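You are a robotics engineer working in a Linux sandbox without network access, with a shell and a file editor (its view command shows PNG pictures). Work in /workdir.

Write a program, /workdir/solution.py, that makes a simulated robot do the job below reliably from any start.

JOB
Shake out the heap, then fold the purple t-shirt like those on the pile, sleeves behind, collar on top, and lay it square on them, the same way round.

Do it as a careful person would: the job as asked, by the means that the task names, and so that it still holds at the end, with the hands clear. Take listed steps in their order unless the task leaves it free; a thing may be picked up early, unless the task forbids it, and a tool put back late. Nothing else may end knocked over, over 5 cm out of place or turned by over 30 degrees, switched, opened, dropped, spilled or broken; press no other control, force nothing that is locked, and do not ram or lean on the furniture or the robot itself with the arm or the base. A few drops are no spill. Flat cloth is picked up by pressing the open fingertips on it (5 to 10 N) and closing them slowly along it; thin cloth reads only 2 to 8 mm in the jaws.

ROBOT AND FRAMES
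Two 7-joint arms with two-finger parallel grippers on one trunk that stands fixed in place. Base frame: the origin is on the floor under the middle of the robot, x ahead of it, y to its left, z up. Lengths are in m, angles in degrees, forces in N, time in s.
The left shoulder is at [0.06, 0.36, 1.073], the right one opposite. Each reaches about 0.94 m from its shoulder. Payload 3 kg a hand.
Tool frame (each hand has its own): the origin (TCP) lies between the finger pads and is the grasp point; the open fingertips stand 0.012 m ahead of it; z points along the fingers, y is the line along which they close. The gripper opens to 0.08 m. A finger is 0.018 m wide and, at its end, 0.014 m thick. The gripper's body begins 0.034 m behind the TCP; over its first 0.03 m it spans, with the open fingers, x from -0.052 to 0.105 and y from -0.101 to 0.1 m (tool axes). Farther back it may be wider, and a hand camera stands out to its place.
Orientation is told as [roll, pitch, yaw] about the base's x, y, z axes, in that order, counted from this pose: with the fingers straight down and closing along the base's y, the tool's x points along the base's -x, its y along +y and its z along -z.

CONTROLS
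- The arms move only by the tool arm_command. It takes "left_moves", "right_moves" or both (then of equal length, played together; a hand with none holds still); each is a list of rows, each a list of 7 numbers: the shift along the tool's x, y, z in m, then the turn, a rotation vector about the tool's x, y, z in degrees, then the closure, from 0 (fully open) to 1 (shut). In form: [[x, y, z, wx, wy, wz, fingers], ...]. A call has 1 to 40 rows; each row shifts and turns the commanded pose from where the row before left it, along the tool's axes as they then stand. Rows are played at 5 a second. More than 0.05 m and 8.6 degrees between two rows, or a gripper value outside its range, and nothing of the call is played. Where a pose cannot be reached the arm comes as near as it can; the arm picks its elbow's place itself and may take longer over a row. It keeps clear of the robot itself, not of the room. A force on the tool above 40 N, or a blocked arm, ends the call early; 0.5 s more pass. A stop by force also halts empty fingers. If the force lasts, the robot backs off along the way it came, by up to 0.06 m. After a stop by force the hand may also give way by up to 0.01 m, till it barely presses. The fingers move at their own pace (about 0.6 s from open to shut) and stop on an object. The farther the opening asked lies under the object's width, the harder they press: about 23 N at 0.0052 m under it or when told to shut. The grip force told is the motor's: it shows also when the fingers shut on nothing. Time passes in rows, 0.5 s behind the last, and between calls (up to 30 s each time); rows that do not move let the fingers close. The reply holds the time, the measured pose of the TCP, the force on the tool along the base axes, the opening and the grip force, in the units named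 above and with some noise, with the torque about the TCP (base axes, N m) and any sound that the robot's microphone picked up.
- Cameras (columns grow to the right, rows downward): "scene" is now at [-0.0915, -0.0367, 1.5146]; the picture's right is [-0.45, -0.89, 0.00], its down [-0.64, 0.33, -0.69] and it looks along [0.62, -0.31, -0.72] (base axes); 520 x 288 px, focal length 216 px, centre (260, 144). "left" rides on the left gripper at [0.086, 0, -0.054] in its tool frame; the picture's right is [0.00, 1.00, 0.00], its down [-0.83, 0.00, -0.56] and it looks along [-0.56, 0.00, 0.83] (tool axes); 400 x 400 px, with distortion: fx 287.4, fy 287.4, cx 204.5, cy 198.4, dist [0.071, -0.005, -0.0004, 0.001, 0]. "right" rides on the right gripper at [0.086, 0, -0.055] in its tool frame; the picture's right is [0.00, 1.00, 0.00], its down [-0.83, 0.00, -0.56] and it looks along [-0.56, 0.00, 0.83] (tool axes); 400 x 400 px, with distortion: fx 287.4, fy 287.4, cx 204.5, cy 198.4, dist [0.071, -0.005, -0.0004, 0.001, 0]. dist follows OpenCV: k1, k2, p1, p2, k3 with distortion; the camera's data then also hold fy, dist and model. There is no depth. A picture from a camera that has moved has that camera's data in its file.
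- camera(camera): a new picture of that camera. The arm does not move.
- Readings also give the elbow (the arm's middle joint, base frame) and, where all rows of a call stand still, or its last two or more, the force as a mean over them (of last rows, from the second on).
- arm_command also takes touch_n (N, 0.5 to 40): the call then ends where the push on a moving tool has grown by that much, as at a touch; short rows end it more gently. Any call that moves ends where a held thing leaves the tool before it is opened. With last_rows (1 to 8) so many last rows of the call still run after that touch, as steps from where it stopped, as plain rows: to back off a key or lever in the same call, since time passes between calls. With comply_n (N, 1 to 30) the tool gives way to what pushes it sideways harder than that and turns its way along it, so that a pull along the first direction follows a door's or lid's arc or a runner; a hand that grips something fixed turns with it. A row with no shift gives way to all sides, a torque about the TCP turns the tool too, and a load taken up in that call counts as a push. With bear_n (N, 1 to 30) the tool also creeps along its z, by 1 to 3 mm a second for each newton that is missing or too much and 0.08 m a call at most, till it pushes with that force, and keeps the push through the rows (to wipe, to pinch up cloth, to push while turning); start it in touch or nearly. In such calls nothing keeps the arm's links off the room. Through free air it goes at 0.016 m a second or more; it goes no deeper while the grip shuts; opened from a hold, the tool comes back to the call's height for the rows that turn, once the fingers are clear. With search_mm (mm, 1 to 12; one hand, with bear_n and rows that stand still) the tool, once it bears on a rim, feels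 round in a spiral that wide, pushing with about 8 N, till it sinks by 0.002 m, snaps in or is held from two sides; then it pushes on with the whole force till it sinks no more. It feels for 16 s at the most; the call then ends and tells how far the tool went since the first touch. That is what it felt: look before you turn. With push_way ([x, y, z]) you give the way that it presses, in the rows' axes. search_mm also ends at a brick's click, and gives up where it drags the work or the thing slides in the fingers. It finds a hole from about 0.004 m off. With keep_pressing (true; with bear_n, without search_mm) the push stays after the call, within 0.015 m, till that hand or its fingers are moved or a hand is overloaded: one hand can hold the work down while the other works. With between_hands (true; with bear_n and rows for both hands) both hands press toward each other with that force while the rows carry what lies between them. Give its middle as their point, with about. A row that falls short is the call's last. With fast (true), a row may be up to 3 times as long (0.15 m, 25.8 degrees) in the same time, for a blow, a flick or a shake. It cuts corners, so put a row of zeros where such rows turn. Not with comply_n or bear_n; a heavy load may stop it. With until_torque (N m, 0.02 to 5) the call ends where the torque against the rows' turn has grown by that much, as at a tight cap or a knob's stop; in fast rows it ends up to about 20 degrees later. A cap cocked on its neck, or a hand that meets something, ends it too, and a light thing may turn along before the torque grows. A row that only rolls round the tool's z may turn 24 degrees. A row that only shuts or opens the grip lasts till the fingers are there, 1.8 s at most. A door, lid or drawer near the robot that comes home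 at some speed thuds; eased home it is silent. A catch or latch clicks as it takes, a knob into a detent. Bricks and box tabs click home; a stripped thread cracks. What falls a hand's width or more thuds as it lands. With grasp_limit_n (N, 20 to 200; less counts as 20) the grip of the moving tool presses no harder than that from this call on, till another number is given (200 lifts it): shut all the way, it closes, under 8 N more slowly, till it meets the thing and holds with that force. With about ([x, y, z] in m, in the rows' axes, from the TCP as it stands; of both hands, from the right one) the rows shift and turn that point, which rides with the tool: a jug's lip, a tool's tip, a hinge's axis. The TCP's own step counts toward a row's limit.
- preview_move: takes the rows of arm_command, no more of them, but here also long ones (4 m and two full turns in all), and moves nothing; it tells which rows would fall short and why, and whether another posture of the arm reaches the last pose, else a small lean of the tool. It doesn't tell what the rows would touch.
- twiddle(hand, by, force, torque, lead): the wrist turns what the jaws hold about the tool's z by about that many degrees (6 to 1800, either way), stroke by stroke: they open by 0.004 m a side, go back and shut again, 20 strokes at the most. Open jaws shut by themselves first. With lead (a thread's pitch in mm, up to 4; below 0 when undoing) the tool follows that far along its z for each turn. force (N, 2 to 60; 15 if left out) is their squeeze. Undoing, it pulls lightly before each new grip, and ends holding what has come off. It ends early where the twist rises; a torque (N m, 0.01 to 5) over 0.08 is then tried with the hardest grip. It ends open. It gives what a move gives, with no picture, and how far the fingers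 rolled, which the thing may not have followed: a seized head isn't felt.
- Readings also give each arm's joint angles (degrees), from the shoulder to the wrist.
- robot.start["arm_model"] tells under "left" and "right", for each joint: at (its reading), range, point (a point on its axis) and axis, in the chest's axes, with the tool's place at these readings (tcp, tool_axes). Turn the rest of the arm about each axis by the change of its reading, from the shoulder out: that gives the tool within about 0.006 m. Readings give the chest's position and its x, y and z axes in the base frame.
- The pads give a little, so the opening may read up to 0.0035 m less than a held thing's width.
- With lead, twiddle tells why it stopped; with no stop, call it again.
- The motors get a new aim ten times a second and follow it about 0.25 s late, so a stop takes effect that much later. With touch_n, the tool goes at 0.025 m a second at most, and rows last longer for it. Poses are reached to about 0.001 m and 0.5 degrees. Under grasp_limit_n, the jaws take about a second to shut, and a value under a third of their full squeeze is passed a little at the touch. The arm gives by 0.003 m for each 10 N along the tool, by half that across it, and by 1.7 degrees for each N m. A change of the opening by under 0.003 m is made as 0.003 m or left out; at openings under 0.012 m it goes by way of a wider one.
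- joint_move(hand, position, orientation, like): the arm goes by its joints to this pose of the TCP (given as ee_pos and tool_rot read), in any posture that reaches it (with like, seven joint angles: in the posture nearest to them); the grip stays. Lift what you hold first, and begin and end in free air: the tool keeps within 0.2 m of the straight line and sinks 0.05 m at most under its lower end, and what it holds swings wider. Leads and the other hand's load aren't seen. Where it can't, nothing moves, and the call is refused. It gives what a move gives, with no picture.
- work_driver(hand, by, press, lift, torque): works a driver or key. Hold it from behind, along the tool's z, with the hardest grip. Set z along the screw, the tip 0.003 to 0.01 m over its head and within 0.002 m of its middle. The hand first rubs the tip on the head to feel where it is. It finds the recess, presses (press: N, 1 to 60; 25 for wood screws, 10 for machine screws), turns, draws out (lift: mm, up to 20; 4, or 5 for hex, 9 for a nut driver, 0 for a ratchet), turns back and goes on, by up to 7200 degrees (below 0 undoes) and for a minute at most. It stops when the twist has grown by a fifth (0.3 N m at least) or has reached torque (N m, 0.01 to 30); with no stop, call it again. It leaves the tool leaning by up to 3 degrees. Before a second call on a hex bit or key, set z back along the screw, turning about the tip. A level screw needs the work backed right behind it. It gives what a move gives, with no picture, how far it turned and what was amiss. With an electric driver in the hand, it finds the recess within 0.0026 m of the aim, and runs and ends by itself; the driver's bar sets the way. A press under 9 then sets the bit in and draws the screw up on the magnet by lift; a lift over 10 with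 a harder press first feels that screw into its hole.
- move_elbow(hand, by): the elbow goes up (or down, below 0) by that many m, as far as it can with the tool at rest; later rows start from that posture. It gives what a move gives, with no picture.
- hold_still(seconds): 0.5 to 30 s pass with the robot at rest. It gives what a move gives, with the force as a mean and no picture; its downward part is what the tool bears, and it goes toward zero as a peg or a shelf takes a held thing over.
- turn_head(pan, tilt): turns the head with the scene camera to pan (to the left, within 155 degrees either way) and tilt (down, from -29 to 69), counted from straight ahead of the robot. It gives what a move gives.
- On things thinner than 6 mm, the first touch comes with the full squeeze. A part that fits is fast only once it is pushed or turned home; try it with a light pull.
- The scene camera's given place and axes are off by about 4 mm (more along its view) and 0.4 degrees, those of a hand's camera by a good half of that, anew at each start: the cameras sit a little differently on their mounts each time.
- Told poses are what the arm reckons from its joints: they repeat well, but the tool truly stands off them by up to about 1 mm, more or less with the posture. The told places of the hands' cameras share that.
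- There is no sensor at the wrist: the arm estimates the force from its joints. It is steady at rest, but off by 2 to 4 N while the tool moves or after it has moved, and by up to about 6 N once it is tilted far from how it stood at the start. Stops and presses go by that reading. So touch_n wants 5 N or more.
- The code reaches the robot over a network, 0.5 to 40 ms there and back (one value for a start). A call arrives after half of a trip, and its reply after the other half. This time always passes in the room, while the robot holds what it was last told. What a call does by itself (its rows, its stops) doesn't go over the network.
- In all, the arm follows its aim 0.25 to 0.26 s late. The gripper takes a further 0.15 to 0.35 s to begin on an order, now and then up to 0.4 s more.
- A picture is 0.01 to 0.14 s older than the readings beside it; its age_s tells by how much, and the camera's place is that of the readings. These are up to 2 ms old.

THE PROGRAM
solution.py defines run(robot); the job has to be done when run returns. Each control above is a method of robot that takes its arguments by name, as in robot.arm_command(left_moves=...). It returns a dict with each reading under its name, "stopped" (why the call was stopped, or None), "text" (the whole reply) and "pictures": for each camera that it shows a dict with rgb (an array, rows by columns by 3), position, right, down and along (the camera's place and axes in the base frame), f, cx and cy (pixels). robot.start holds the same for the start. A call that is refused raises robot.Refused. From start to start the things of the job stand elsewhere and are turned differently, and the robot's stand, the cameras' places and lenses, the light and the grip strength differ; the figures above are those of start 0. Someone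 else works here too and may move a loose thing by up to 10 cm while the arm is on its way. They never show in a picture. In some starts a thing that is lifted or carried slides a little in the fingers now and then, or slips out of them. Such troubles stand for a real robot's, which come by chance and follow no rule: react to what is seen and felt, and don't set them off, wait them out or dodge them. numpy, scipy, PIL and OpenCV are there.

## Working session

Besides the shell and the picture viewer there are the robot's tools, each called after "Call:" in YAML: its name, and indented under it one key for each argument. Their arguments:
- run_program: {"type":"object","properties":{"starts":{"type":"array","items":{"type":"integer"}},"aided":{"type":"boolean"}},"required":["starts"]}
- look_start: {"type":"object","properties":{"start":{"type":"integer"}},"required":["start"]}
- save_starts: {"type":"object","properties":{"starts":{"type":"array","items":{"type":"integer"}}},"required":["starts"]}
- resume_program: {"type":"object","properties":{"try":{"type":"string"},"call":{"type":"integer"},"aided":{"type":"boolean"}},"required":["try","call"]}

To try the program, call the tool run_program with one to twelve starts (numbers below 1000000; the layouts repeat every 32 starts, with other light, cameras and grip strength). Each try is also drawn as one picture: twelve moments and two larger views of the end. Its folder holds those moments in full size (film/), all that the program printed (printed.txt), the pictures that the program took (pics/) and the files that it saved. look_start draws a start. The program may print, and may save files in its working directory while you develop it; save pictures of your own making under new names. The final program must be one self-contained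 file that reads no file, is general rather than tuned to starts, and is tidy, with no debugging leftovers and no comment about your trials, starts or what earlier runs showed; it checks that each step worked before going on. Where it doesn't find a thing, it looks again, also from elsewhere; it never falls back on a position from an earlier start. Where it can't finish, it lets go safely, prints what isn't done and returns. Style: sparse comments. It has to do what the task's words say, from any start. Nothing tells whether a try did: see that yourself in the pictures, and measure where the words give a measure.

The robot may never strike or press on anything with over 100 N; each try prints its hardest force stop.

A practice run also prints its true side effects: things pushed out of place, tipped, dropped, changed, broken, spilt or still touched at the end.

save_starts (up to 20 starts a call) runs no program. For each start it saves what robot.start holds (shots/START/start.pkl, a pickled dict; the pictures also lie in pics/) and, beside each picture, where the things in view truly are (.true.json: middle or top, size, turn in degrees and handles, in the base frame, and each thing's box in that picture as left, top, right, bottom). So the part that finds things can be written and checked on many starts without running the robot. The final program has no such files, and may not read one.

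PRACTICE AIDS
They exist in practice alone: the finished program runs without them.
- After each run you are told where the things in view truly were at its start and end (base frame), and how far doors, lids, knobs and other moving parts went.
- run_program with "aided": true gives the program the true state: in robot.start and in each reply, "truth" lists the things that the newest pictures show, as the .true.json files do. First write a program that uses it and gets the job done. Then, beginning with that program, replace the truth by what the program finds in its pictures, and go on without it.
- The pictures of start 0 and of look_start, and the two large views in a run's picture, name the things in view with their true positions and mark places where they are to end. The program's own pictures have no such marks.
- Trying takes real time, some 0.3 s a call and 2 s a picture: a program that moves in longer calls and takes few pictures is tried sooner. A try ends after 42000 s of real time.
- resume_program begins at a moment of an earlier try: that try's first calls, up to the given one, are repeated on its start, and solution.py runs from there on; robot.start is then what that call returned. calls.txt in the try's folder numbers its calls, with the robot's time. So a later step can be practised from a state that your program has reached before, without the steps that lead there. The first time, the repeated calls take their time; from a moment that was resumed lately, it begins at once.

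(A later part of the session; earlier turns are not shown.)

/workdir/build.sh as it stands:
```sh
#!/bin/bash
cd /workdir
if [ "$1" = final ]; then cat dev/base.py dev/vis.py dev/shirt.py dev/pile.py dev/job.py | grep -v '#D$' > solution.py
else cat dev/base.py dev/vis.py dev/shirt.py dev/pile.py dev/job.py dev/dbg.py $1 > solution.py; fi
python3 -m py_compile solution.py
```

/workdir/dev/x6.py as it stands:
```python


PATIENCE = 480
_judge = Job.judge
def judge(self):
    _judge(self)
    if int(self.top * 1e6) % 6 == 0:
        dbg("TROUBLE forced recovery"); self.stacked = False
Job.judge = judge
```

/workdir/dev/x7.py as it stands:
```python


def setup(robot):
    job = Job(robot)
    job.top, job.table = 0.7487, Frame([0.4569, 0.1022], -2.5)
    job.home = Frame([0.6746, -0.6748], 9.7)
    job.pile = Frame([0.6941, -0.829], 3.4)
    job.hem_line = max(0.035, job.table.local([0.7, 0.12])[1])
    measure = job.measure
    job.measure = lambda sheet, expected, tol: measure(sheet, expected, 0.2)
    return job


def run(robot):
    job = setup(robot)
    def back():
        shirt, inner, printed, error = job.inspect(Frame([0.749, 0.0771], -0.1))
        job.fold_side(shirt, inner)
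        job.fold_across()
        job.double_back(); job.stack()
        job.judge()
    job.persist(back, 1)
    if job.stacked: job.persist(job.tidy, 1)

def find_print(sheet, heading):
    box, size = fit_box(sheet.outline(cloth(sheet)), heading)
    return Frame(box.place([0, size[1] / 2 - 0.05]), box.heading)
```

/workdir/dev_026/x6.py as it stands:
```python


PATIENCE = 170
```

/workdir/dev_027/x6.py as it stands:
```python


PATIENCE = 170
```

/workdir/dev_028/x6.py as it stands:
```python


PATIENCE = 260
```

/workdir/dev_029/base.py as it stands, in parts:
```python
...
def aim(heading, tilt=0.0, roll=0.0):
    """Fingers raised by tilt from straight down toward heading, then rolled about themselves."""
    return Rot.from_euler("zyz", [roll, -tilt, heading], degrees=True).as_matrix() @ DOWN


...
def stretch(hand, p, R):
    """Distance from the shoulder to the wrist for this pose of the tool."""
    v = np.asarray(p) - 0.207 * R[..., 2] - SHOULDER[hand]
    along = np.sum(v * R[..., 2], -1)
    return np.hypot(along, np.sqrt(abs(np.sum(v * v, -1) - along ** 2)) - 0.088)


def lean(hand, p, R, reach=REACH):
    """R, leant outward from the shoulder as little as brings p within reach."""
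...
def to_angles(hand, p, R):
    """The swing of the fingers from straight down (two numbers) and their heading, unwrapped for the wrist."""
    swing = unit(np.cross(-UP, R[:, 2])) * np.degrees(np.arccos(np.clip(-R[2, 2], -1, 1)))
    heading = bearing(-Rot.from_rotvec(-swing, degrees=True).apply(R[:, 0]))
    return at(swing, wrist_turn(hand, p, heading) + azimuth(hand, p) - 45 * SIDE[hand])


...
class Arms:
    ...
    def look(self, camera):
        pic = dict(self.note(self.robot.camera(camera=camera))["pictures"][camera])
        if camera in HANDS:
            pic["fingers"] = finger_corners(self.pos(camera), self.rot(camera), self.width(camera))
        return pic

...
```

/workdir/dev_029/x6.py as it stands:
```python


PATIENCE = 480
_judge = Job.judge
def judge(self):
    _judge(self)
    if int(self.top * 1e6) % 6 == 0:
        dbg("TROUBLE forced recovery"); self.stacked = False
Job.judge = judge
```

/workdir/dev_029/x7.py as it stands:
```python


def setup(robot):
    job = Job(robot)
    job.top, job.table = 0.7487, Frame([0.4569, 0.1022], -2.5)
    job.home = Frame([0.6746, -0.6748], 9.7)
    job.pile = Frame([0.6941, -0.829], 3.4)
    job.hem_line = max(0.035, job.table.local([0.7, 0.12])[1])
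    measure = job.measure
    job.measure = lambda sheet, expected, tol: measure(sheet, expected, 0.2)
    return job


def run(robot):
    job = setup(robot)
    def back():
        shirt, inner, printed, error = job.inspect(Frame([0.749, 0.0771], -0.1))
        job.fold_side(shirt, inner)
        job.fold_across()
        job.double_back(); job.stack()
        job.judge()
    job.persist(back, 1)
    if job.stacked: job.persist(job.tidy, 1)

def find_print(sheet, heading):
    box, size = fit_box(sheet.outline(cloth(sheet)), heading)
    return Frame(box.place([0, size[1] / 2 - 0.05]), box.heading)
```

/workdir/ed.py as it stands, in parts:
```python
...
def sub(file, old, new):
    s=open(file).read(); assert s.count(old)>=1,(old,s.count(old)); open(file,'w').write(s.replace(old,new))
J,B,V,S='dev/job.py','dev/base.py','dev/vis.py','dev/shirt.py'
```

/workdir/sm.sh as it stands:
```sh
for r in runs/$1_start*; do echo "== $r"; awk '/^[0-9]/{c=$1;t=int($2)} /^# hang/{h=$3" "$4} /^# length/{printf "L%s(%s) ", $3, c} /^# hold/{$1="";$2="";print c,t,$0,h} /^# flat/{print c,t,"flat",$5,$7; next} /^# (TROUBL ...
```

View /workdir/pics/m.png

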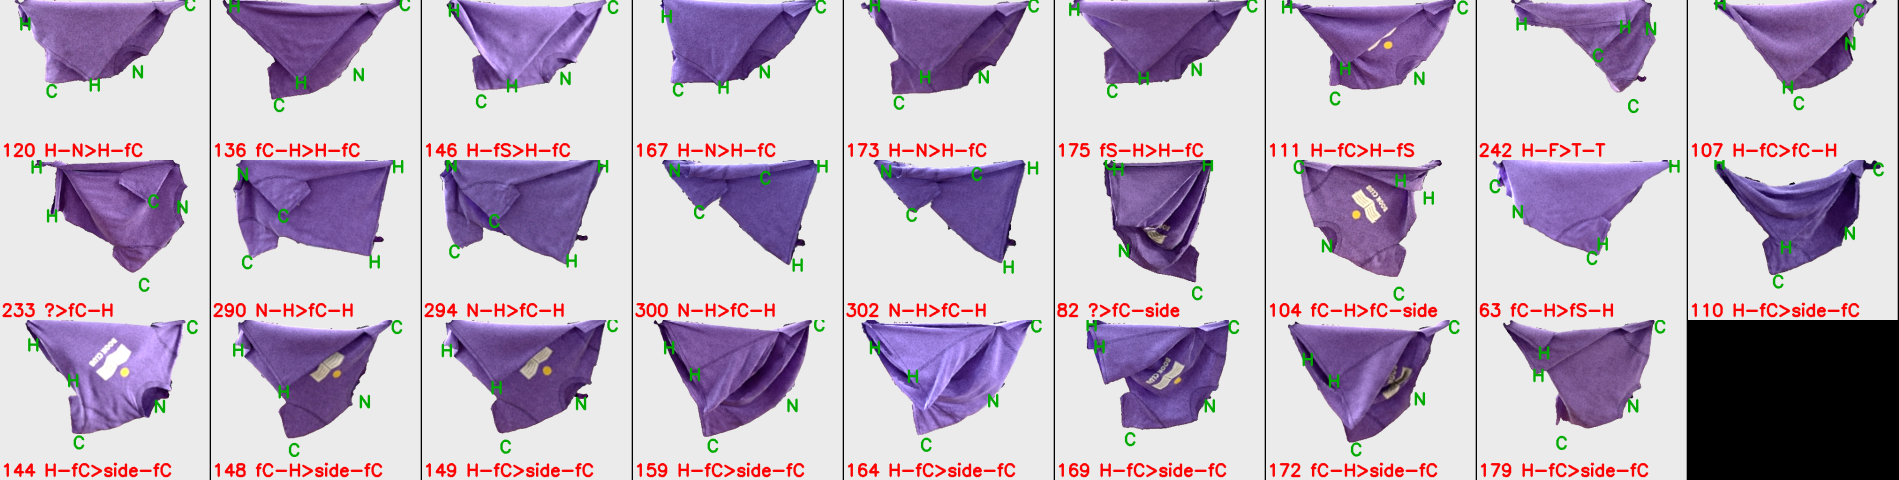

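```bash
cd /workdir && printf '\n\nPATIENCE = 480\n' > dev/x6.py && PYTHONPATH=. python3 -c "
from ed import *
sub(J,'(0.187, 0.042, -1))])\n','(0.187, 0.042, -1))])\n        self.look(\"scene\")  #D\n')" && ./build.sh dev/x7.py && FLAT=0.749,0.06,-1,0.4569,0.1022,-2.5,0.7487 bash mk.sh 0 2>&1 | tail -15 | cut -c1-200; ./build.sh dev/x6.py && bash mk.sh 0 1 2>&1 | tail -12 | cut -c1-200; tail -5 solution.py; python3 - <<'E'
exec(open('/workdir/dev/base.py').read())
for p in ([0.72,0.12,0.88],[0.72,0.05,0.83],[0.72,0.0,0.79],[0.74,0.13,0.88]):
    R=aim(70,-2); S=lean("right",p,R); print(p,stretch("right",p,R).round(3),to_angles("right",p,S).round(1),S[2,1].round(2))
E
```

```text
== 0
back: the shirt does not lie neatly on the pile
tidy: the pile is not in view
end 158.3999999999994 Frame([0.5159,-0.4123],51.5) ((0.709, -0.791), -4) [-0.0285,-0.233] [0.2545,0.1408]
# plan 0.0978 [[90,0.05,37.48],[0,0.0793,13.56]]
# plan 0.0793 [[0,0.0792,7.722]]
# plan 0.0094 []
# plan 0.5617 [[180,0.1872,-197.3],[270,0.3102,-135.2]]
== 1
fold: the shirt would not lie flat
fold: the shirt would not lie flat
225 ['left CLOSE 0.24']
fold: the shirt would not lie flat
fold: the shirt did not open out
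Not done: the shirt does not lie neatly folded on the pile.
end 532.6999999999873 Frame([0.7534,-0.5729],3.0) ((0.737, -0.573), 4) [-0.1478,-0.5334] [0.0013,-0.3848]
# plan 0.1201 [[90,0.0442,-162.4],[90,0.1097,-18.59],[270,0.0421,300]]
# plan 0.0857 [[90,0.1065,-18.52],[270,0.0405,300]]
# plan 0.0338 [[270,0.0404,300]]
# plan 0.0164 []
    return reply
Arms.note = _noted


PATIENCE = 480
[0.72, 0.12, 0.88] 0.734 [ 5.2 -9.  69.9] -0.12
[0.72, 0.05, 0.83] 0.696 [-1.4 -0.2 70. ] -0.01
[0.72, 0.0, 0.79] 0.673 [-1.9  0.7 70. ] 0.0
[0.74, 0.13, 0.88] 0.756 [  9.2 -14.7  69.8] -0.18
```

```bash
cd /workdir && ./build.sh dev/x6.py && tail -3 solution.py && rm -rf dev_032 && cp -r dev dev_032
```

```text
PATIENCE = 480
```

Call:
run_program:
  starts: [161,162,163,165,167,169,170,172,174,176,179,180]
  aided: true

```text
start 161: the program ran to its end; ended at 363 s after 178 calls; force stops 0; side effects: none; picture: runs/032_start161/film.png
truly, at the start (base frame, m): purple t-shirt middle [0.673, -0.25, 0.792], its own corners (two of the hem, then the upper outer ends) [[0.539, -0.204, 0.752], [0.674, -0.232, 0.752], [0.586, -0.325, 0.753], [0.605, -0.171, 0.751]], the middle of its top edge [0.812, -0.262, 0.759], 13% lying open; folded yellow t-shirt middle [0.715, -0.555, 0.78], turned -89.0 degrees; folded teal t-shirt middle [0.72, -0.561, 0.76], turned -92.0 degrees
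truly, at the end (base frame, m): purple t-shirt middle [0.687, -0.548, 0.802], its own corners (two of the hem, then the upper outer ends) [[0.807, -0.508, 0.799], [0.835, -0.575, 0.797], [0.749, -0.48, 0.808], [0.776, -0.466, 0.799]], the middle of its top edge [0.867, -0.547, 0.791], 28% lying open; paperback book middle [0.638, 0.462, 0.742], turned -85.0 degrees; paperback book middle [0.64, 0.459, 0.731], turned -89.0 degrees
truly, parts that move: high G sharp key turns from 0 (shut) to 5 (open) degrees: -0 at the start, -0 to -0 on the way, -0 at the end; high A sharp key turns from 0 (shut) to 5 (open) degrees: -0 at the start, -0 to -0 on the way, -0 at the end; high F sharp key turns from 0 (shut) to 5 (open) degrees: -0 at the start, -0 to -0 on the way, -0 at the end; top C key turns from 0 (shut) to 5 (open) degrees: -0 at the start, -0 to -0 on the way, -0 at the end; high B key turns from 0 (shut) to 5 (open) degrees: -0 at the start, -0 to -0 on the way, -0 at the end

start 162: the program ran to its end; ended at 581 s after 285 calls; force stops 1, the hardest at 40 N; side effects: none; picture: runs/032_start162/film.png
truly, at the start (base frame, m): purple t-shirt middle [0.673, -0.313, 0.786], its own corners (two of the hem, then the upper outer ends) [[0.789, -0.321, 0.745], [0.729, -0.298, 0.745], [0.678, -0.182, 0.754], [0.727, -0.258, 0.744]], the middle of its top edge [0.602, -0.284, 0.767], 13% lying open; folded yellow t-shirt middle [0.682, -0.672, 0.773], turned -81.0 degrees; folded teal t-shirt middle [0.686, -0.673, 0.752], turned -84.0 degrees
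truly, at the end (base frame, m): purple t-shirt middle [0.665, -0.677, 0.796], its own corners (two of the hem, then the upper outer ends) [[0.803, -0.628, 0.793], [0.819, -0.673, 0.789], [0.704, -0.605, 0.809], [0.722, -0.578, 0.797]], the middle of its top edge [0.828, -0.653, 0.784], 26% lying open; paperback book middle [0.649, 0.407, 0.735], turned -87.0 degrees; paperback book middle [0.651, 0.404, 0.724], turned -91.0 degrees
truly, parts that move: top C key turns from 0 (shut) to 5 (open) degrees: -0 at the start, -0 to -0 on the way, -0 at the end; high B key turns from 0 (shut) to 5 (open) degrees: -0 at the start, -0 to -0 on the way, -0 at the end; high E key turns from 0 (shut) to 5 (open) degrees: -0 at the start, -0 to -0 on the way, -0 at the end
fold: the shirt would not lie flat
fold: the shirt does not lie neatly on the pile
Not done: the shirt does not lie neatly folded on the pile.

start 163: the program ran to its end; ended at 477 s after 243 calls; force stops 0; side effects: none; picture: runs/032_start163/film.png
truly, at the start (base frame, m): purple t-shirt middle [0.638, -0.305, 0.787], its own corners (two of the hem, then the upper outer ends) [[0.702, -0.402, 0.745], [0.684, -0.34, 0.745], [0.745, -0.229, 0.754], [0.715, -0.314, 0.745]], the middle of its top edge [0.619, -0.231, 0.767], 13% lying open
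truly, at the end (base frame, m): purple t-shirt middle [0.667, -0.719, 0.796], its own corners (two of the hem, then the upper outer ends) [[0.774, -0.671, 0.792], [0.797, -0.733, 0.79], [0.745, -0.657, 0.806], [0.76, -0.627, 0.792]], the middle of its top edge [0.847, -0.739, 0.785], 28% lying open; paperback book middle [0.658, 0.418, 0.736], turned -89.0 degrees; paperback book middle [0.66, 0.414, 0.725], turned -93.0 degrees
truly, parts that move: top C key turns from 0 (shut) to 5 (open) degrees: -0 at the start, -0 to -0 on the way, -0 at the end; high B key turns from 0 (shut) to 5 (open) degrees: -0 at the start, -0 to -0 on the way, -0 at the end; middle F sharp key turns from 0 (shut) to 5 (open) degrees: -0 at the start, -0 to -0 on the way, -0 at the end

start 165: the program ran to its end; ended at 507 s after 259 calls; force stops 0; side effects: none; picture: runs/032_start165/film.png
truly, at the start (base frame, m): purple t-shirt middle [0.66, -0.269, 0.784], its own corners (two of the hem, then the upper outer ends) [[0.519, -0.258, 0.744], [0.657, -0.251, 0.744], [0.594, -0.363, 0.746], [0.575, -0.209, 0.744]], the middle of its top edge [0.798, -0.246, 0.752], 13% lying open
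truly, at the end (base frame, m): purple t-shirt middle [0.674, -0.151, 0.783], its own corners (two of the hem, then the upper outer ends) [[0.56, -0.118, 0.744], [0.667, -0.252, 0.791], [0.658, -0.169, 0.849], [0.586, -0.066, 0.744]], the middle of its top edge [0.668, -0.159, 0.803], 15% lying open; paperback book middle [0.64, 0.444, 0.735], turned -86.0 degrees; paperback book middle [0.642, 0.441, 0.724], turned -90.0 degrees
truly, parts that move: high A sharp key turns from 0 (shut) to 5 (open) degrees: -0 at the start, -0 to -0 on the way, -0 at the end; top C key turns from 0 (shut) to 5 (open) degrees: -0 at the start, -0 to -0 on the way, -0 at the end; high B key turns from 0 (shut) to 5 (open) degrees: -0 at the start, -0 to -0 on the way, -0 at the end; high F key turns from 0 (shut) to 5 (open) degrees: -0 at the start, -0 to -0 on the way, -0 at the end; high E key turns from 0 (shut) to 5 (open) degrees: -0 at the start, -0 to -0 on the way, -0 at the end; middle B key turns from 0 (shut) to 5 (open) degrees: -0 at the start, -0 to -0 on the way, -0 at the end
fold: the shirt does not lie neatly on the pile
fold: the shirt did not open out
Not done: the shirt does not lie neatly folded on the pile.

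start 167: the program ran to its end; ended at 380 s after 190 calls; force stops 0; side effects: none; picture: runs/032_start167/film.png
truly, at the start (base frame, m): purple t-shirt middle [0.656, -0.232, 0.783], its own corners (two of the hem, then the upper outer ends) [[0.641, -0.346, 0.741], [0.668, -0.288, 0.741], [0.787, -0.244, 0.75], [0.708, -0.289, 0.741]], the middle of its top edge [0.689, -0.162, 0.763], 13% lying open
truly, at the end (base frame, m): purple t-shirt middle [0.76, -0.654, 0.791], its own corners (two of the hem, then the upper outer ends) [[0.895, -0.609, 0.788], [0.895, -0.694, 0.788], [0.841, -0.588, 0.806], [0.816, -0.562, 0.788]], the middle of its top edge [0.946, -0.652, 0.781], 28% lying open; paperback book middle [0.584, 0.481, 0.732], turned -81.0 degrees; paperback book middle [0.586, 0.477, 0.721], turned -85.0 degrees
truly, parts that move: top C key turns from 0 (shut) to 5 (open) degrees: -0 at the start, -0 to -0 on the way, -0 at the end; high B key turns from 0 (shut) to 5 (open) degrees: -0 at the start, -0 to -0 on the way, -0 at the end; high E key turns from 0 (shut) to 5 (open) degrees: -0 at the start, -0 to -0 on the way, -0 at the end; middle B key turns from 0 (shut) to 5 (open) degrees: -0 at the start, -0 to -0 on the way, -0 at the end

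start 169: the program ran to its end; ended at 423 s after 209 calls; force stops 0; side effects: none; picture: runs/032_start169/film.png
truly, at the start (base frame, m): purple t-shirt middle [0.664, -0.279, 0.78], its own corners (two of the hem, then the upper outer ends) [[0.604, -0.15, 0.741], [0.677, -0.267, 0.74], [0.549, -0.268, 0.742], [0.674, -0.175, 0.74]], the middle of its top edge [0.752, -0.388, 0.748], 13% lying open; folded yellow t-shirt middle [0.684, -0.68, 0.768], turned -104.0 degrees; folded teal t-shirt middle [0.686, -0.688, 0.748], turned -107.0 degrees
truly, at the end (base frame, m): purple t-shirt middle [0.661, -0.667, 0.791], its own corners (two of the hem, then the upper outer ends) [[0.772, -0.657, 0.788], [0.789, -0.74, 0.78], [0.757, -0.628, 0.798], [0.777, -0.613, 0.79]], the middle of its top edge [0.84, -0.729, 0.78], 29% lying open; paperback book middle [0.654, 0.433, 0.731], turned -87.0 degrees; paperback book middle [0.656, 0.429, 0.72], turned -91.0 degrees
truly, parts that move: high A sharp key turns from 0 (shut) to 5 (open) degrees: -0 at the start, -0 to -0 on the way, -0 at the end; high G sharp key turns from 0 (shut) to 5 (open) degrees: -0 at the start, -0 to -0 on the way, -0 at the end; top C key turns from 0 (shut) to 5 (open) degrees: -0 at the start, -0 to -0 on the way, -0 at the end; high B key turns from 0 (shut) to 5 (open) degrees: -0 at the start, -0 to -0 on the way, -0 at the end; high F key turns from 0 (shut) to 5 (open) degrees: -0 at the start, -0 to -0 on the way, -0 at the end; high E key turns from 0 (shut) to 5 (open) degrees: -0 at the start, -0 to -0 on the way, -0 at the end; middle B key turns from 0 (shut) to 5 (open) degrees: -0 at the start, -0 to -0 on the way, -0 at the end

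start 170: the program ran to its end; ended at 536 s after 265 calls; force stops 1, the hardest at 40 N; side effects: none; picture: runs/032_start170/film.png
truly, at the start (base frame, m): purple t-shirt middle [0.676, -0.282, 0.786], its own corners (two of the hem, then the upper outer ends) [[0.781, -0.187, 0.746], [0.691, -0.291, 0.746], [0.652, -0.169, 0.747], [0.778, -0.261, 0.745]], the middle of its top edge [0.597, -0.397, 0.753], 13% lying open
truly, at the end (base frame, m): purple t-shirt middle [0.681, -0.153, 0.789], its own corners (two of the hem, then the upper outer ends) [[0.65, -0.187, 0.85], [0.605, -0.083, 0.792], [0.648, -0.153, 0.745], [0.707, -0.225, 0.791]], the middle of its top edge [0.708, -0.232, 0.746], 13% lying open; paperback book middle [0.647, 0.425, 0.736], turned -86.0 degrees; paperback book middle [0.649, 0.422, 0.725], turned -90.0 degrees
truly, parts that move: top C key turns from 0 (shut) to 5 (open) degrees: -0 at the start, -0 to -0 on the way, -0 at the end; high B key turns from 0 (shut) to 5 (open) degrees: -0 at the start, -0 to -0 on the way, -0 at the end; high E key turns from 0 (shut) to 5 (open) degrees: -0 at the start, -0 to -0 on the way, -0 at the end; middle B key turns from 0 (shut) to 5 (open) degrees: -0 at the start, -0 to -0 on the way, -0 at the end
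fold: the shirt does not lie neatly on the pile
fold: the shirt did not open out
Not done: the shirt does not lie neatly folded on the pile.

start 172: the program ran to its end; ended at 333 s after 156 calls; force stops 0; side effects: none; picture: runs/032_start172/film.png
truly, at the start (base frame, m): purple t-shirt middle [0.688, -0.193, 0.786], its own corners (two of the hem, then the upper outer ends) [[0.653, -0.331, 0.747], [0.67, -0.194, 0.746], [0.77, -0.274, 0.748], [0.614, -0.267, 0.746]], the middle of its top edge [0.688, -0.053, 0.754], 13% lying open; paperback book middle [0.557, 0.506, 0.737], turned -78.0 degrees; paperback book middle [0.56, 0.503, 0.726], turned -82.0 degrees
truly, at the end (base frame, m): purple t-shirt middle [0.747, -0.59, 0.797], its own corners (two of the hem, then the upper outer ends) [[0.873, -0.512, 0.792], [0.879, -0.607, 0.791], [0.825, -0.529, 0.806], [0.829, -0.527, 0.797]], the middle of its top edge [0.933, -0.589, 0.785], 28% lying open; paperback book middle [0.557, 0.506, 0.737], turned -78.0 degrees; paperback book middle [0.56, 0.503, 0.726], turned -82.0 degrees

start 174: the program ran to its end; ended at 382 s after 189 calls; force stops 1, the hardest at 40 N; side effects: none; picture: runs/032_start174/film.png
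truly, at the start (base frame, m): purple t-shirt middle [0.7, -0.162, 0.776], its own corners (two of the hem, then the upper outer ends) [[0.606, -0.269, 0.737], [0.684, -0.155, 0.737], [0.736, -0.272, 0.738], [0.601, -0.195, 0.736]], the middle of its top edge [0.764, -0.038, 0.744], 13% lying open; folded yellow t-shirt middle [0.786, -0.505, 0.765], turned -80.0 degrees; folded teal t-shirt middle [0.792, -0.508, 0.744], turned -82.0 degrees
truly, at the end (base frame, m): purple t-shirt middle [0.76, -0.514, 0.787], its own corners (two of the hem, then the upper outer ends) [[0.861, -0.4, 0.786], [0.876, -0.535, 0.784], [0.819, -0.431, 0.789], [0.857, -0.48, 0.78]], the middle of its top edge [0.947, -0.499, 0.776], 29% lying open; paperback book middle [0.566, 0.537, 0.727], turned -77.0 degrees; paperback book middle [0.569, 0.534, 0.716], turned -81.0 degrees

start 176: the program ran to its end; ended at 217 s after 119 calls; force stops 0; side effects: tee pile was pushed out of place; picture: runs/032_start176/film.png
truly, at the start (base frame, m): purple t-shirt middle [0.654, -0.246, 0.794], its own corners (two of the hem, then the upper outer ends) [[0.791, -0.286, 0.755], [0.654, -0.264, 0.754], [0.738, -0.168, 0.756], [0.726, -0.323, 0.754]], the middle of its top edge [0.515, -0.24, 0.762], 13% lying open; folded yellow t-shirt middle [0.702, -0.646, 0.783], turned -83.0 degrees
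truly, at the end (base frame, m): purple t-shirt middle [0.557, 0.072, 0.776], its own corners (two of the hem, then the upper outer ends) [[0.515, -0.023, 0.755], [0.593, -0.03, 0.765], [0.499, 0.109, 0.758], [0.433, 0.099, 0.766]], the middle of its top edge [0.552, 0.003, 0.755], 16% lying open
truly, parts that move: high A sharp key turns from 0 (shut) to 5 (open) degrees: -0 at the start, -0 to -0 on the way, -0 at the end; top C key turns from 0 (shut) to 5 (open) degrees: -0 at the start, -0 to -0 on the way, -0 at the end; high B key turns from 0 (shut) to 5 (open) degrees: -0 at the start, -0 to -0 on the way, -0 at the end; high E key turns from 0 (shut) to 5 (open) degrees: -0 at the start, -0 to -0 on the way, -0 at the end
fold: the shirt is not in view
fold: the left hand fell short
fold: the left hand fell short
fold: the left hand fell short
fold: the left hand fell short
fold: the left hand fell short
fold: the left hand fell short
fold: the left hand fell short
fold: the left hand fell short
fold: the left hand fell short
fold: the left hand fell short
fold: the left hand fell short
fold: the left hand fell short
fold: the left hand fell short
fold: the left hand fell short
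Not done: the shirt does not lie neatly folded on the pile.
tidy: the left hand fell short
tidy: the left hand fell short
tidy: the left hand fell short
Not done: the pile is not back in its place.

start 179: the program ran to its end; ended at 376 s after 189 calls; force stops 1, the hardest at 40 N; side effects: none; picture: runs/032_start179/film.png
truly, at the start (base frame, m): purple t-shirt middle [0.679, -0.191, 0.78], its own corners (two of the hem, then the upper outer ends) [[0.818, -0.218, 0.741], [0.68, -0.208, 0.74], [0.755, -0.104, 0.742], [0.757, -0.26, 0.74]], the middle of its top edge [0.539, -0.197, 0.748], 13% lying open
truly, at the end (base frame, m): purple t-shirt middle [0.789, -0.603, 0.79], its own corners (two of the hem, then the upper outer ends) [[0.921, -0.529, 0.789], [0.936, -0.619, 0.788], [0.842, -0.523, 0.798], [0.876, -0.54, 0.787]], the middle of its top edge [0.965, -0.597, 0.78], 28% lying open; paperback book middle [0.572, 0.508, 0.731], turned -79.0 degrees; paperback book middle [0.575, 0.505, 0.72], turned -83.0 degrees
truly, parts that move: high A sharp key turns from 0 (shut) to 5 (open) degrees: -0 at the start, -0 to -0 on the way, -0 at the end; high G sharp key turns from 0 (shut) to 5 (open) degrees: -0 at the start, -0 to -0 on the way, -0 at the end; high F sharp key turns from 0 (shut) to 5 (open) degrees: -0 at the start, -0 to -0 on the way, -0 at the end; high D sharp key turns from 0 (shut) to 5 (open) degrees: -0 at the start, -0 to -0 on the way, -0 at the end; top C key turns from 0 (shut) to 5 (open) degrees: -0 at the start, -0 to -0 on the way, -0 at the end; high C sharp key turns from 0 (shut) to 5 (open) degrees: -0 at the start, -0 to -0 on the way, -0 at the end; high B key turns from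 0 (shut) to 5 (open) degrees: -0 at the start, -0 to -0 on the way, -0 at the end

start 180: the program ran to its end; ended at 365 s after 183 calls; force stops 0; side effects: none; picture: runs/032_start180/film.png
truly, at the start (base frame, m): purple t-shirt middle [0.666, -0.216, 0.786], its own corners (two of the hem, then the upper outer ends) [[0.777, -0.251, 0.744], [0.724, -0.215, 0.744], [0.701, -0.09, 0.753], [0.732, -0.175, 0.744]], the middle of its top edge [0.604, -0.171, 0.766], 13% lying open
truly, at the end (base frame, m): purple t-shirt middle [0.778, -0.624, 0.794], its own corners (two of the hem, then the upper outer ends) [[0.932, -0.622, 0.794], [0.922, -0.672, 0.799], [0.854, -0.58, 0.801], [0.864, -0.57, 0.793]], the middle of its top edge [0.938, -0.653, 0.784], 27% lying open; paperback book middle [0.581, 0.502, 0.735], turned -82.0 degrees; paperback book middle [0.584, 0.499, 0.724], turned -86.0 degrees
truly, parts that move: high A sharp key turns from 0 (shut) to 5 (open) degrees: -0 at the start, -0 to -0 on the way, -0 at the end; high G sharp key turns from 0 (shut) to 5 (open) degrees: -0 at the start, -0 to -0 on the way, -0 at the end; high F sharp key turns from 0 (shut) to 5 (open) degrees: -0 at the start, -0 to -0 on the way, -0 at the end; high D sharp key turns from 0 (shut) to 5 (open) degrees: -0 at the start, -0 to -0 on the way, -0 at the end; top C key turns from 0 (shut) to 5 (open) degrees: -0 at the start, -0 to -0 on the way, -0 at the end; high C sharp key turns from 0 (shut) to 5 (open) degrees: -0 at the start, -0 to -0 on the way, -0 at the end; high B key turns from 0 (shut) to 5 (open) degrees: -0 at the start, -0 to -0 on the way, -0 at the end
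```

```bash
cd /workdir; bash sm.sh 032 | cut -c1-130 | awk '!(/left hand fell short/ && n++>1)'; python3 res.py 032_161 032_162 032_163 032_165 032_167 032_169; cp pics/m.png pics/m2.png; python3 res.py 032_170 032_172 032_174 032_179 032_180
```

```text
== runs/032_start161
L0.468(17) L0.83(24) 38 66   [hem,far cuff] 0.7768 0.0279
49 86   [hem,shoulder] 0.62 0.025
54 96 flat [0.003,0.0134,0.0427] 0
66 118 flat [0.0033,0.0203,0.0277] 1556
79 143 flat [0.0028,0.0219,0.0251] 0
87 159 # box ([0.596,-0.257],0.0) [0.284,0.682]
98 177 # box ([0.582,-0.19],0.0) [0.28,0.344]
109 198 # box ([0.5829,0.0596],-2.3) [0.2766,0.1997]
109 198 # berth ([0.5835,-0.042],0.0) 0 ([0.5795,-0.243],90.0)
138 257 # box ([0.5822,0.0583],-1.2) [0.2758,0.199]
145 274 # judge [-0.006,-0.011,0.012,0.018] [0.004,-0.012,0.02,0.026] -1.245
== runs/032_start162
L0.414(17) L0.714(24) 33 66   [far shoulder,hem] 0.705 0.0156
L0.764(42) 50 102   [twist,twist] 0.6481 0.0421
L0.756(59) 71 144   [far cuff,hem] 0.8 0.0159
79 160   [cuff,cuff] 0.6631 0.0143
89 178   [hem,far cuff] 0.7454 0.0182
99 197   [hem,shoulder] 0.62 0.0084
105 208 flat [0.0029,0.0124,0.0413] 0
116 229 flat [0.0111,0.046,0.0573] 858
116 229 # TROUBLE the shirt would not lie flat
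L0.676(124) 136 261   [twist,twist] 0.7033 0.0243
L0.76(144) 155 297   [hem,far cuff] 0.7543 0.0155
166 317   [hem,shoulder] 0.6122 0.0093
172 330 flat [0.0027,0.0112,0.0408] 0
183 351 flat [0.0027,0.0208,0.0254] 1643
194 373 flat [0.0037,0.0176,0.0227] 0
202 390 # box ([0.579,-0.302],0.0) [0.282,0.68]
212 410 # box ([0.5778,-0.2337],-4.4) [0.2888,0.3415]
223 431 # box ([0.576,0.0127],1.7) [0.3,0.189]
223 431 # berth ([0.5794,-0.0808],0.8) 7 ([0.5548,-0.2808],83.8)
255 502 # box ([0.576,0.0126],1.9) [0.3,0.1891]
261 519 # judge [-0.0185,-0.0125,0.0111,-0.0134] [-0.0157,-0.0145,0.0325,-0.0118] 1.289
261 519 # TROUBLE the shirt does not lie neatly on the pile
== runs/032_start163
L0.416(17) L0.726(24) 34 65   [twist,twist] 0.6857 0.043
L0.752(42) 59 104   [twist,twist] 0.8 0.0329
L0.706(68) 80 144   [far cuff,hem] 0.7918 0.016
92 163   [cuff,cuff] 0.7094 0.0171
106 183   [hem,far cuff] 0.8 0.0143
117 204   [hem,shoulder] 0.62 0.0146
123 217 flat [0.0025,0.0139,0.0338] 0
135 239 flat [0.0038,0.018,0.0228] 1686
148 263 flat [0.0047,0.0187,0.0225] 0
156 280 # box ([0.5604,-0.2953],-4.1) [0.2801,0.6776]
168 304 # box ([0.5748,-0.217],-8.7) [0.2824,0.3189]
179 323 # box ([0.6112,0.0369],-10.0) [0.2949,0.1968]
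179 323 # berth ([0.5968,-0.0603],-9.9) 0 ([0.5585,-0.2577],80.1)
211 392 # box ([0.611,0.0358],-11.4) [0.2954,0.1988]
217 408 # judge [0.0134,0.0075,-0.0022,-0.0029] [0.0181,0.0043,0.0065,0.0075] -0.3117
== runs/032_start165
L0.606(23) L0.724(30) 44 78   [hem,neck] 0.7523 0.0262
L0.77(52) 67 116   [hem,far cuff] 0.8 0.0107
79 137   [hem,shoulder] 0.63 0.0131
85 149 flat [0.0021,0.0094,0.0357] 0
96 169 flat [0.0024,0.0176,0.0239] 1523
109 194 flat [0.0028,0.0182,0.0209] 0
117 210 # box ([0.5851,-0.2786],-3.7) [0.2739,0.6804]
128 229 # box ([0.5846,-0.1984],-3.3) [0.2825,0.3174]
139 250 # box ([0.6107,0.0209],-16.9) [0.2839,0.189]
139 250 # berth ([0.6172,-0.0716],1.9) 10 ([0.5864,-0.2708],81.9)
171 319 # box ([0.6105,0.0213],-16.9) [0.2831,0.1884]
178 337 # judge [0.0081,-0.0044,0.003,-0.0012] [0.0183,-0.0019,0.0186,0.0023] -3.394
178 337 # TROUBLE the shirt does not lie neatly on the pile
L0.322(214) L0.754(221) 235 463   [far cuff,hem] 0.7558 0.0346
245 480   [cuff,cuff] 0.7225 0.0157
245 480 # TROUBLE the shirt did not open out
== runs/032_start167
L0.45(17) L0.776(24) 36 71   [far cuff,hem] 0.7955 0.0267
48 91   [cuff,cuff] 0.7177 0.0181
62 112   [hem,far cuff] 0.8 0.0096
74 133   [hem,shoulder] 0.6452 0.0188
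79 143 flat [0.0025,0.0158,0.0263] 0
91 165 flat [0.004,0.0194,0.0237] 1446
103 187 flat [0.0025,0.0231,0.027] 0
112 205 # box ([0.5942,-0.26],3.2) [0.2817,0.6806]
123 227 # box ([0.596,-0.181],0.0) [0.28,0.334]
134 248 # box ([0.5871,0.0591],1.1) [0.2768,0.1806]
134 248 # berth ([0.5899,-0.0322],2.2) 1 ([0.5903,-0.2333],91.2)
163 309 # box ([0.5882,0.0585],2.0) [0.277,0.1812]
169 325 # judge [-0.0065,-0.0024,0.003,0.0098] [-0.0043,-0.0012,0.007,0.0122] -0.4775
== runs/032_start169
L0.308(17) L0.728(24) 36 67   [hem,neck] 0.7518 0.0387
L0.814(44) 56 103   [hem,far cuff] 0.7992 0.0098
66 123   [hem,shoulder] 0.6094 0.0138
71 133 flat [0.0024,0.0162,0.0416] 3169
82 154 flat [0.0032,0.0238,0.0291] 0
93 176 flat [0.0028,0.0255,0.0292] 1593
104 198 flat [0.0026,0.0206,0.0263] 0
113 216 # box ([0.5775,-0.2827],-0.4) [0.2845,0.6777]
124 237 # box ([0.5933,-0.2174],-6.3) [0.2851,0.3408]
136 258 # box ([0.6277,0.045],-8.1) [0.2809,0.2017]
136 258 # berth ([0.6122,-0.055],-8.8) 0 ([0.5774,-0.253],81.2)
175 336 # box ([0.6277,0.0448],-8.1) [0.2809,0.2022]
181 353 # judge [-0.011,-0.001,0.0083,0.0151] [-0.0063,0.0008,0.0163,0.0181] -0.108
== runs/032_start170
L0.336(17) L0.376(24) L0.532(31) L0.718(38) 50 103   [hem,far cuff] 0.7108 0.0141
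59 122   None 0.58 0.0699
L0.804(67) 79 155   [hem,far cuff] 0.7752 0.0077
89 175   [hem,shoulder] 0.6024 0.0404
95 186 flat [0.0095,0.0767,0.0965] 0
109 210 flat [0.0043,0.027,0.0368] 705
120 231 flat [0.0029,0.0153,0.03] 0
128 248 # box ([0.6022,-0.2788],-1.6) [0.2652,0.6597]
139 273 # box ([0.6022,-0.2108],-3.5) [0.2758,0.3268]
150 292 # box ([0.6205,0.0514],-10.3) [0.2792,0.1977]
150 292 # berth ([0.6216,-0.046],0.0) 4 ([0.6041,-0.2465],86.0)
192 374 # box ([0.6217,0.0518],-10.0) [0.2786,0.1977]
198 391 # judge [-0.0028,-0.0254,0.0041,0.0008] [0.0003,-0.0332,0.0093,0.0057] 1.999
198 391 # TROUBLE the shirt does not lie neatly on the pile
L0.584(233) L0.64(240) 252 512   [far shoulder,hem] 0.7022 0.0307
252 512 # TROUBLE the shirt did not open out
== runs/032_start172
L0.298(17) L0.772(25) 39 74   [hem,far cuff] 0.8 0.0277
49 94   [hem,shoulder] 0.5996 0.0212
55 107 flat [0.0042,0.0182,0.0393] 3194
67 130 flat [0.004,0.0211,0.0247] 0
75 147 # box ([0.6166,-0.271],4.7) [0.276,0.679]
88 173 # box ([0.6014,-0.1947],1.5) [0.2725,0.3273]
100 197 # box ([0.5849,0.0514],3.8) [0.2798,0.1973]
100 197 # berth ([0.5955,-0.0473],4.1) 6 ([0.5856,-0.2485],88.1)
133 274 # box ([0.5849,0.0513],3.9) [0.2798,0.1977]
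139 291 # judge [0.0057,-0.0048,0.0007,0.0038] [0.0131,-0.0083,0.0065,0.0129] 0.0119
== runs/032_start174
L0.422(21) L0.74(28) 44 76   [hem,far cuff] 0.7906 0.0145
56 97   [hem,shoulder] 0.635 0.0182
62 108 flat [0.0053,0.0127,0.0197] 0
74 130 flat [0.0025,0.0105,0.0158] 1018
87 153 flat [0.0041,0.014,0.0196] 0
95 170 # box ([0.6304,-0.2618],6.6) [0.2717,0.6738]
106 194 # box ([0.6166,-0.1825],8.1) [0.284,0.3173]
117 215 # box ([0.5887,0.0413],3.8) [0.2768,0.1941]
117 215 # berth ([0.5918,-0.0582],2.3) 6 ([0.5758,-0.2589],86.3)
157 296 # box ([0.5887,0.0413],3.8) [0.277,0.1943]
163 315 # judge [-0.0007,0.0035,0.0097,0.0074] [0.0149,0.0053,0.0173,0.0129] -1.8
== runs/032_start176
L0.418(17) 20 36 # TROUBLE the shirt is not in view
L0.432(27) L0.786(34) 46 84   [hem,far cuff] 0.7549 0.0254
54 103   [hem,shoulder] 0.58 0.0186
60 118 flat [0.0035,0.0148,0.0429] 2831
75 146 flat [0.0041,0.0165,0.0215] 0
83 164 # box ([0.565,-0.25],0.0) [0.29,0.688]
94 183 # box ([0.5595,-0.176],-5.0) [0.2961,0.3413]
102 199 # TROUBLE the left hand fell short
103 200 # TROUBLE the left hand fell short
== runs/032_start179
L0.396(17) L0.762(24) 36 71   [twist,twist] 0.7366 0.0267
L0.772(44) 58 106   [hem,far cuff] 0.7927 0.0085
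68 126   [hem,shoulder] 0.6108 0.0111
73 136 flat [0.0039,0.015,0.0411] 0
84 157 flat [0.0023,0.0216,0.0273] 1581
96 178 flat [0.0033,0.0253,0.028] 0
104 194 # box ([0.6014,-0.2627],3.8) [0.2747,0.6825]
115 213 # box ([0.5905,-0.1822],2.9) [0.2822,0.32]
126 234 # box ([0.579,0.049],0.0) [0.274,0.198]
126 234 # berth ([0.5808,-0.05],0.0) 1 ([0.5734,-0.251],89.0)
166 316 # box ([0.579,0.049],0.0) [0.274,0.198]
172 333 # judge [-0.007,-0.006,0.017,0.005] [0.007,-0.003,0.027,0.015] -0.8069
== runs/032_start180
L0.664(23) 37 59   [twist,twist] 0.7229 0.0344
L0.728(45) 57 94   [hem,far cuff] 0.7833 0.0092
67 114   [hem,shoulder] 0.6052 0.0118
74 129 flat [0.0044,0.0175,0.0425] 0
86 152 flat [0.004,0.0297,0.0318] 1621
99 176 flat [0.0033,0.0233,0.0268] 0
107 193 # box ([0.5828,-0.26],3.5) [0.2745,0.6851]
118 215 # box ([0.5653,-0.1839],4.0) [0.282,0.3335]
129 235 # box ([0.551,0.041],0.0) [0.282,0.186]
129 235 # berth ([0.549,-0.0538],1.5) 0 ([0.5503,-0.2548],91.5)
162 308 # box ([0.5506,0.0415],1.3) [0.2803,0.1862]
168 324 # judge [-0.002,0.0012,-0.0024,-0.0134] [0.0036,-0.0025,0.004,-0.0115] 2.034
032_161 (left right fold collar) pile [-140  143 -179  181] | shirt extreme [ -1  25 -26  -6] median [  8.  16. -16. -12.] | size [283 360] [309 380] end [294 367]
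032_162 (left right fold collar) pile [-136  141 -175  179] | shirt extreme [16 39 10 -7] median [ 20.  21.  11. -11.] | size [277 354] [300 337] end [291 336]
032_163 (left right fold collar) pile [-139  143 -178  184] | shirt extreme [-16  11  -7   7] median [-13.   7.   4.  10.] | size [282 362] [309 376] end [296 367]
032_165 (left right fold collar) pile [-137  143 -176  179] | shirt extreme [-18  24  -3   7] median [ -5.   2.   1. -12.] | size [280 355] [322 365] end [0 0]
032_167 (left right fold collar) pile [-138  142 -178  182] | shirt extreme [  6  13 -12   3] median [ 3. 10. -9.  2.] | size [280 360] [287 375] end [284 364]
032_169 (left right fold collar) pile [-137  144 -176  181] | shirt extreme [  6  20 -19   7] median [  9.  15. -16.  -1.] | size [281 357] [295 383] end [287 379]
032_170 (left right fold collar) pile [-139  144 -179  181] | shirt extreme [  3  13  -4 -29] median [  2.  12.  15. -27.] | size [283 360] [293 335] end [3 3]
032_172 (left right fold collar) pile [-140  143 -178  182] | shirt extreme [-10  12 -12  -4] median [-9.  6. -3. -1.] | size [283 360] [305 368] end [292 351]
032_174 (left right fold collar) pile [-138  143 -178  179] | shirt extreme [-14  22 -13  13] median [ 4. 15. -8.  7.] | size [281 357] [317 383] end [302 373]
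032_179 (left right fold collar) pile [-140  144 -179  182] | shirt extreme [ -4  31 -13   1] median [11. 23. -5. -5.] | size [284 361] [319 375] end [307 364]
032_180 (left right fold collar) pile [-139  143 -179  183] | shirt extreme [ 0  9 14  1] median [ 4.  5. 15.  3.] | size [282 362] [291 349] end [281 344]
```

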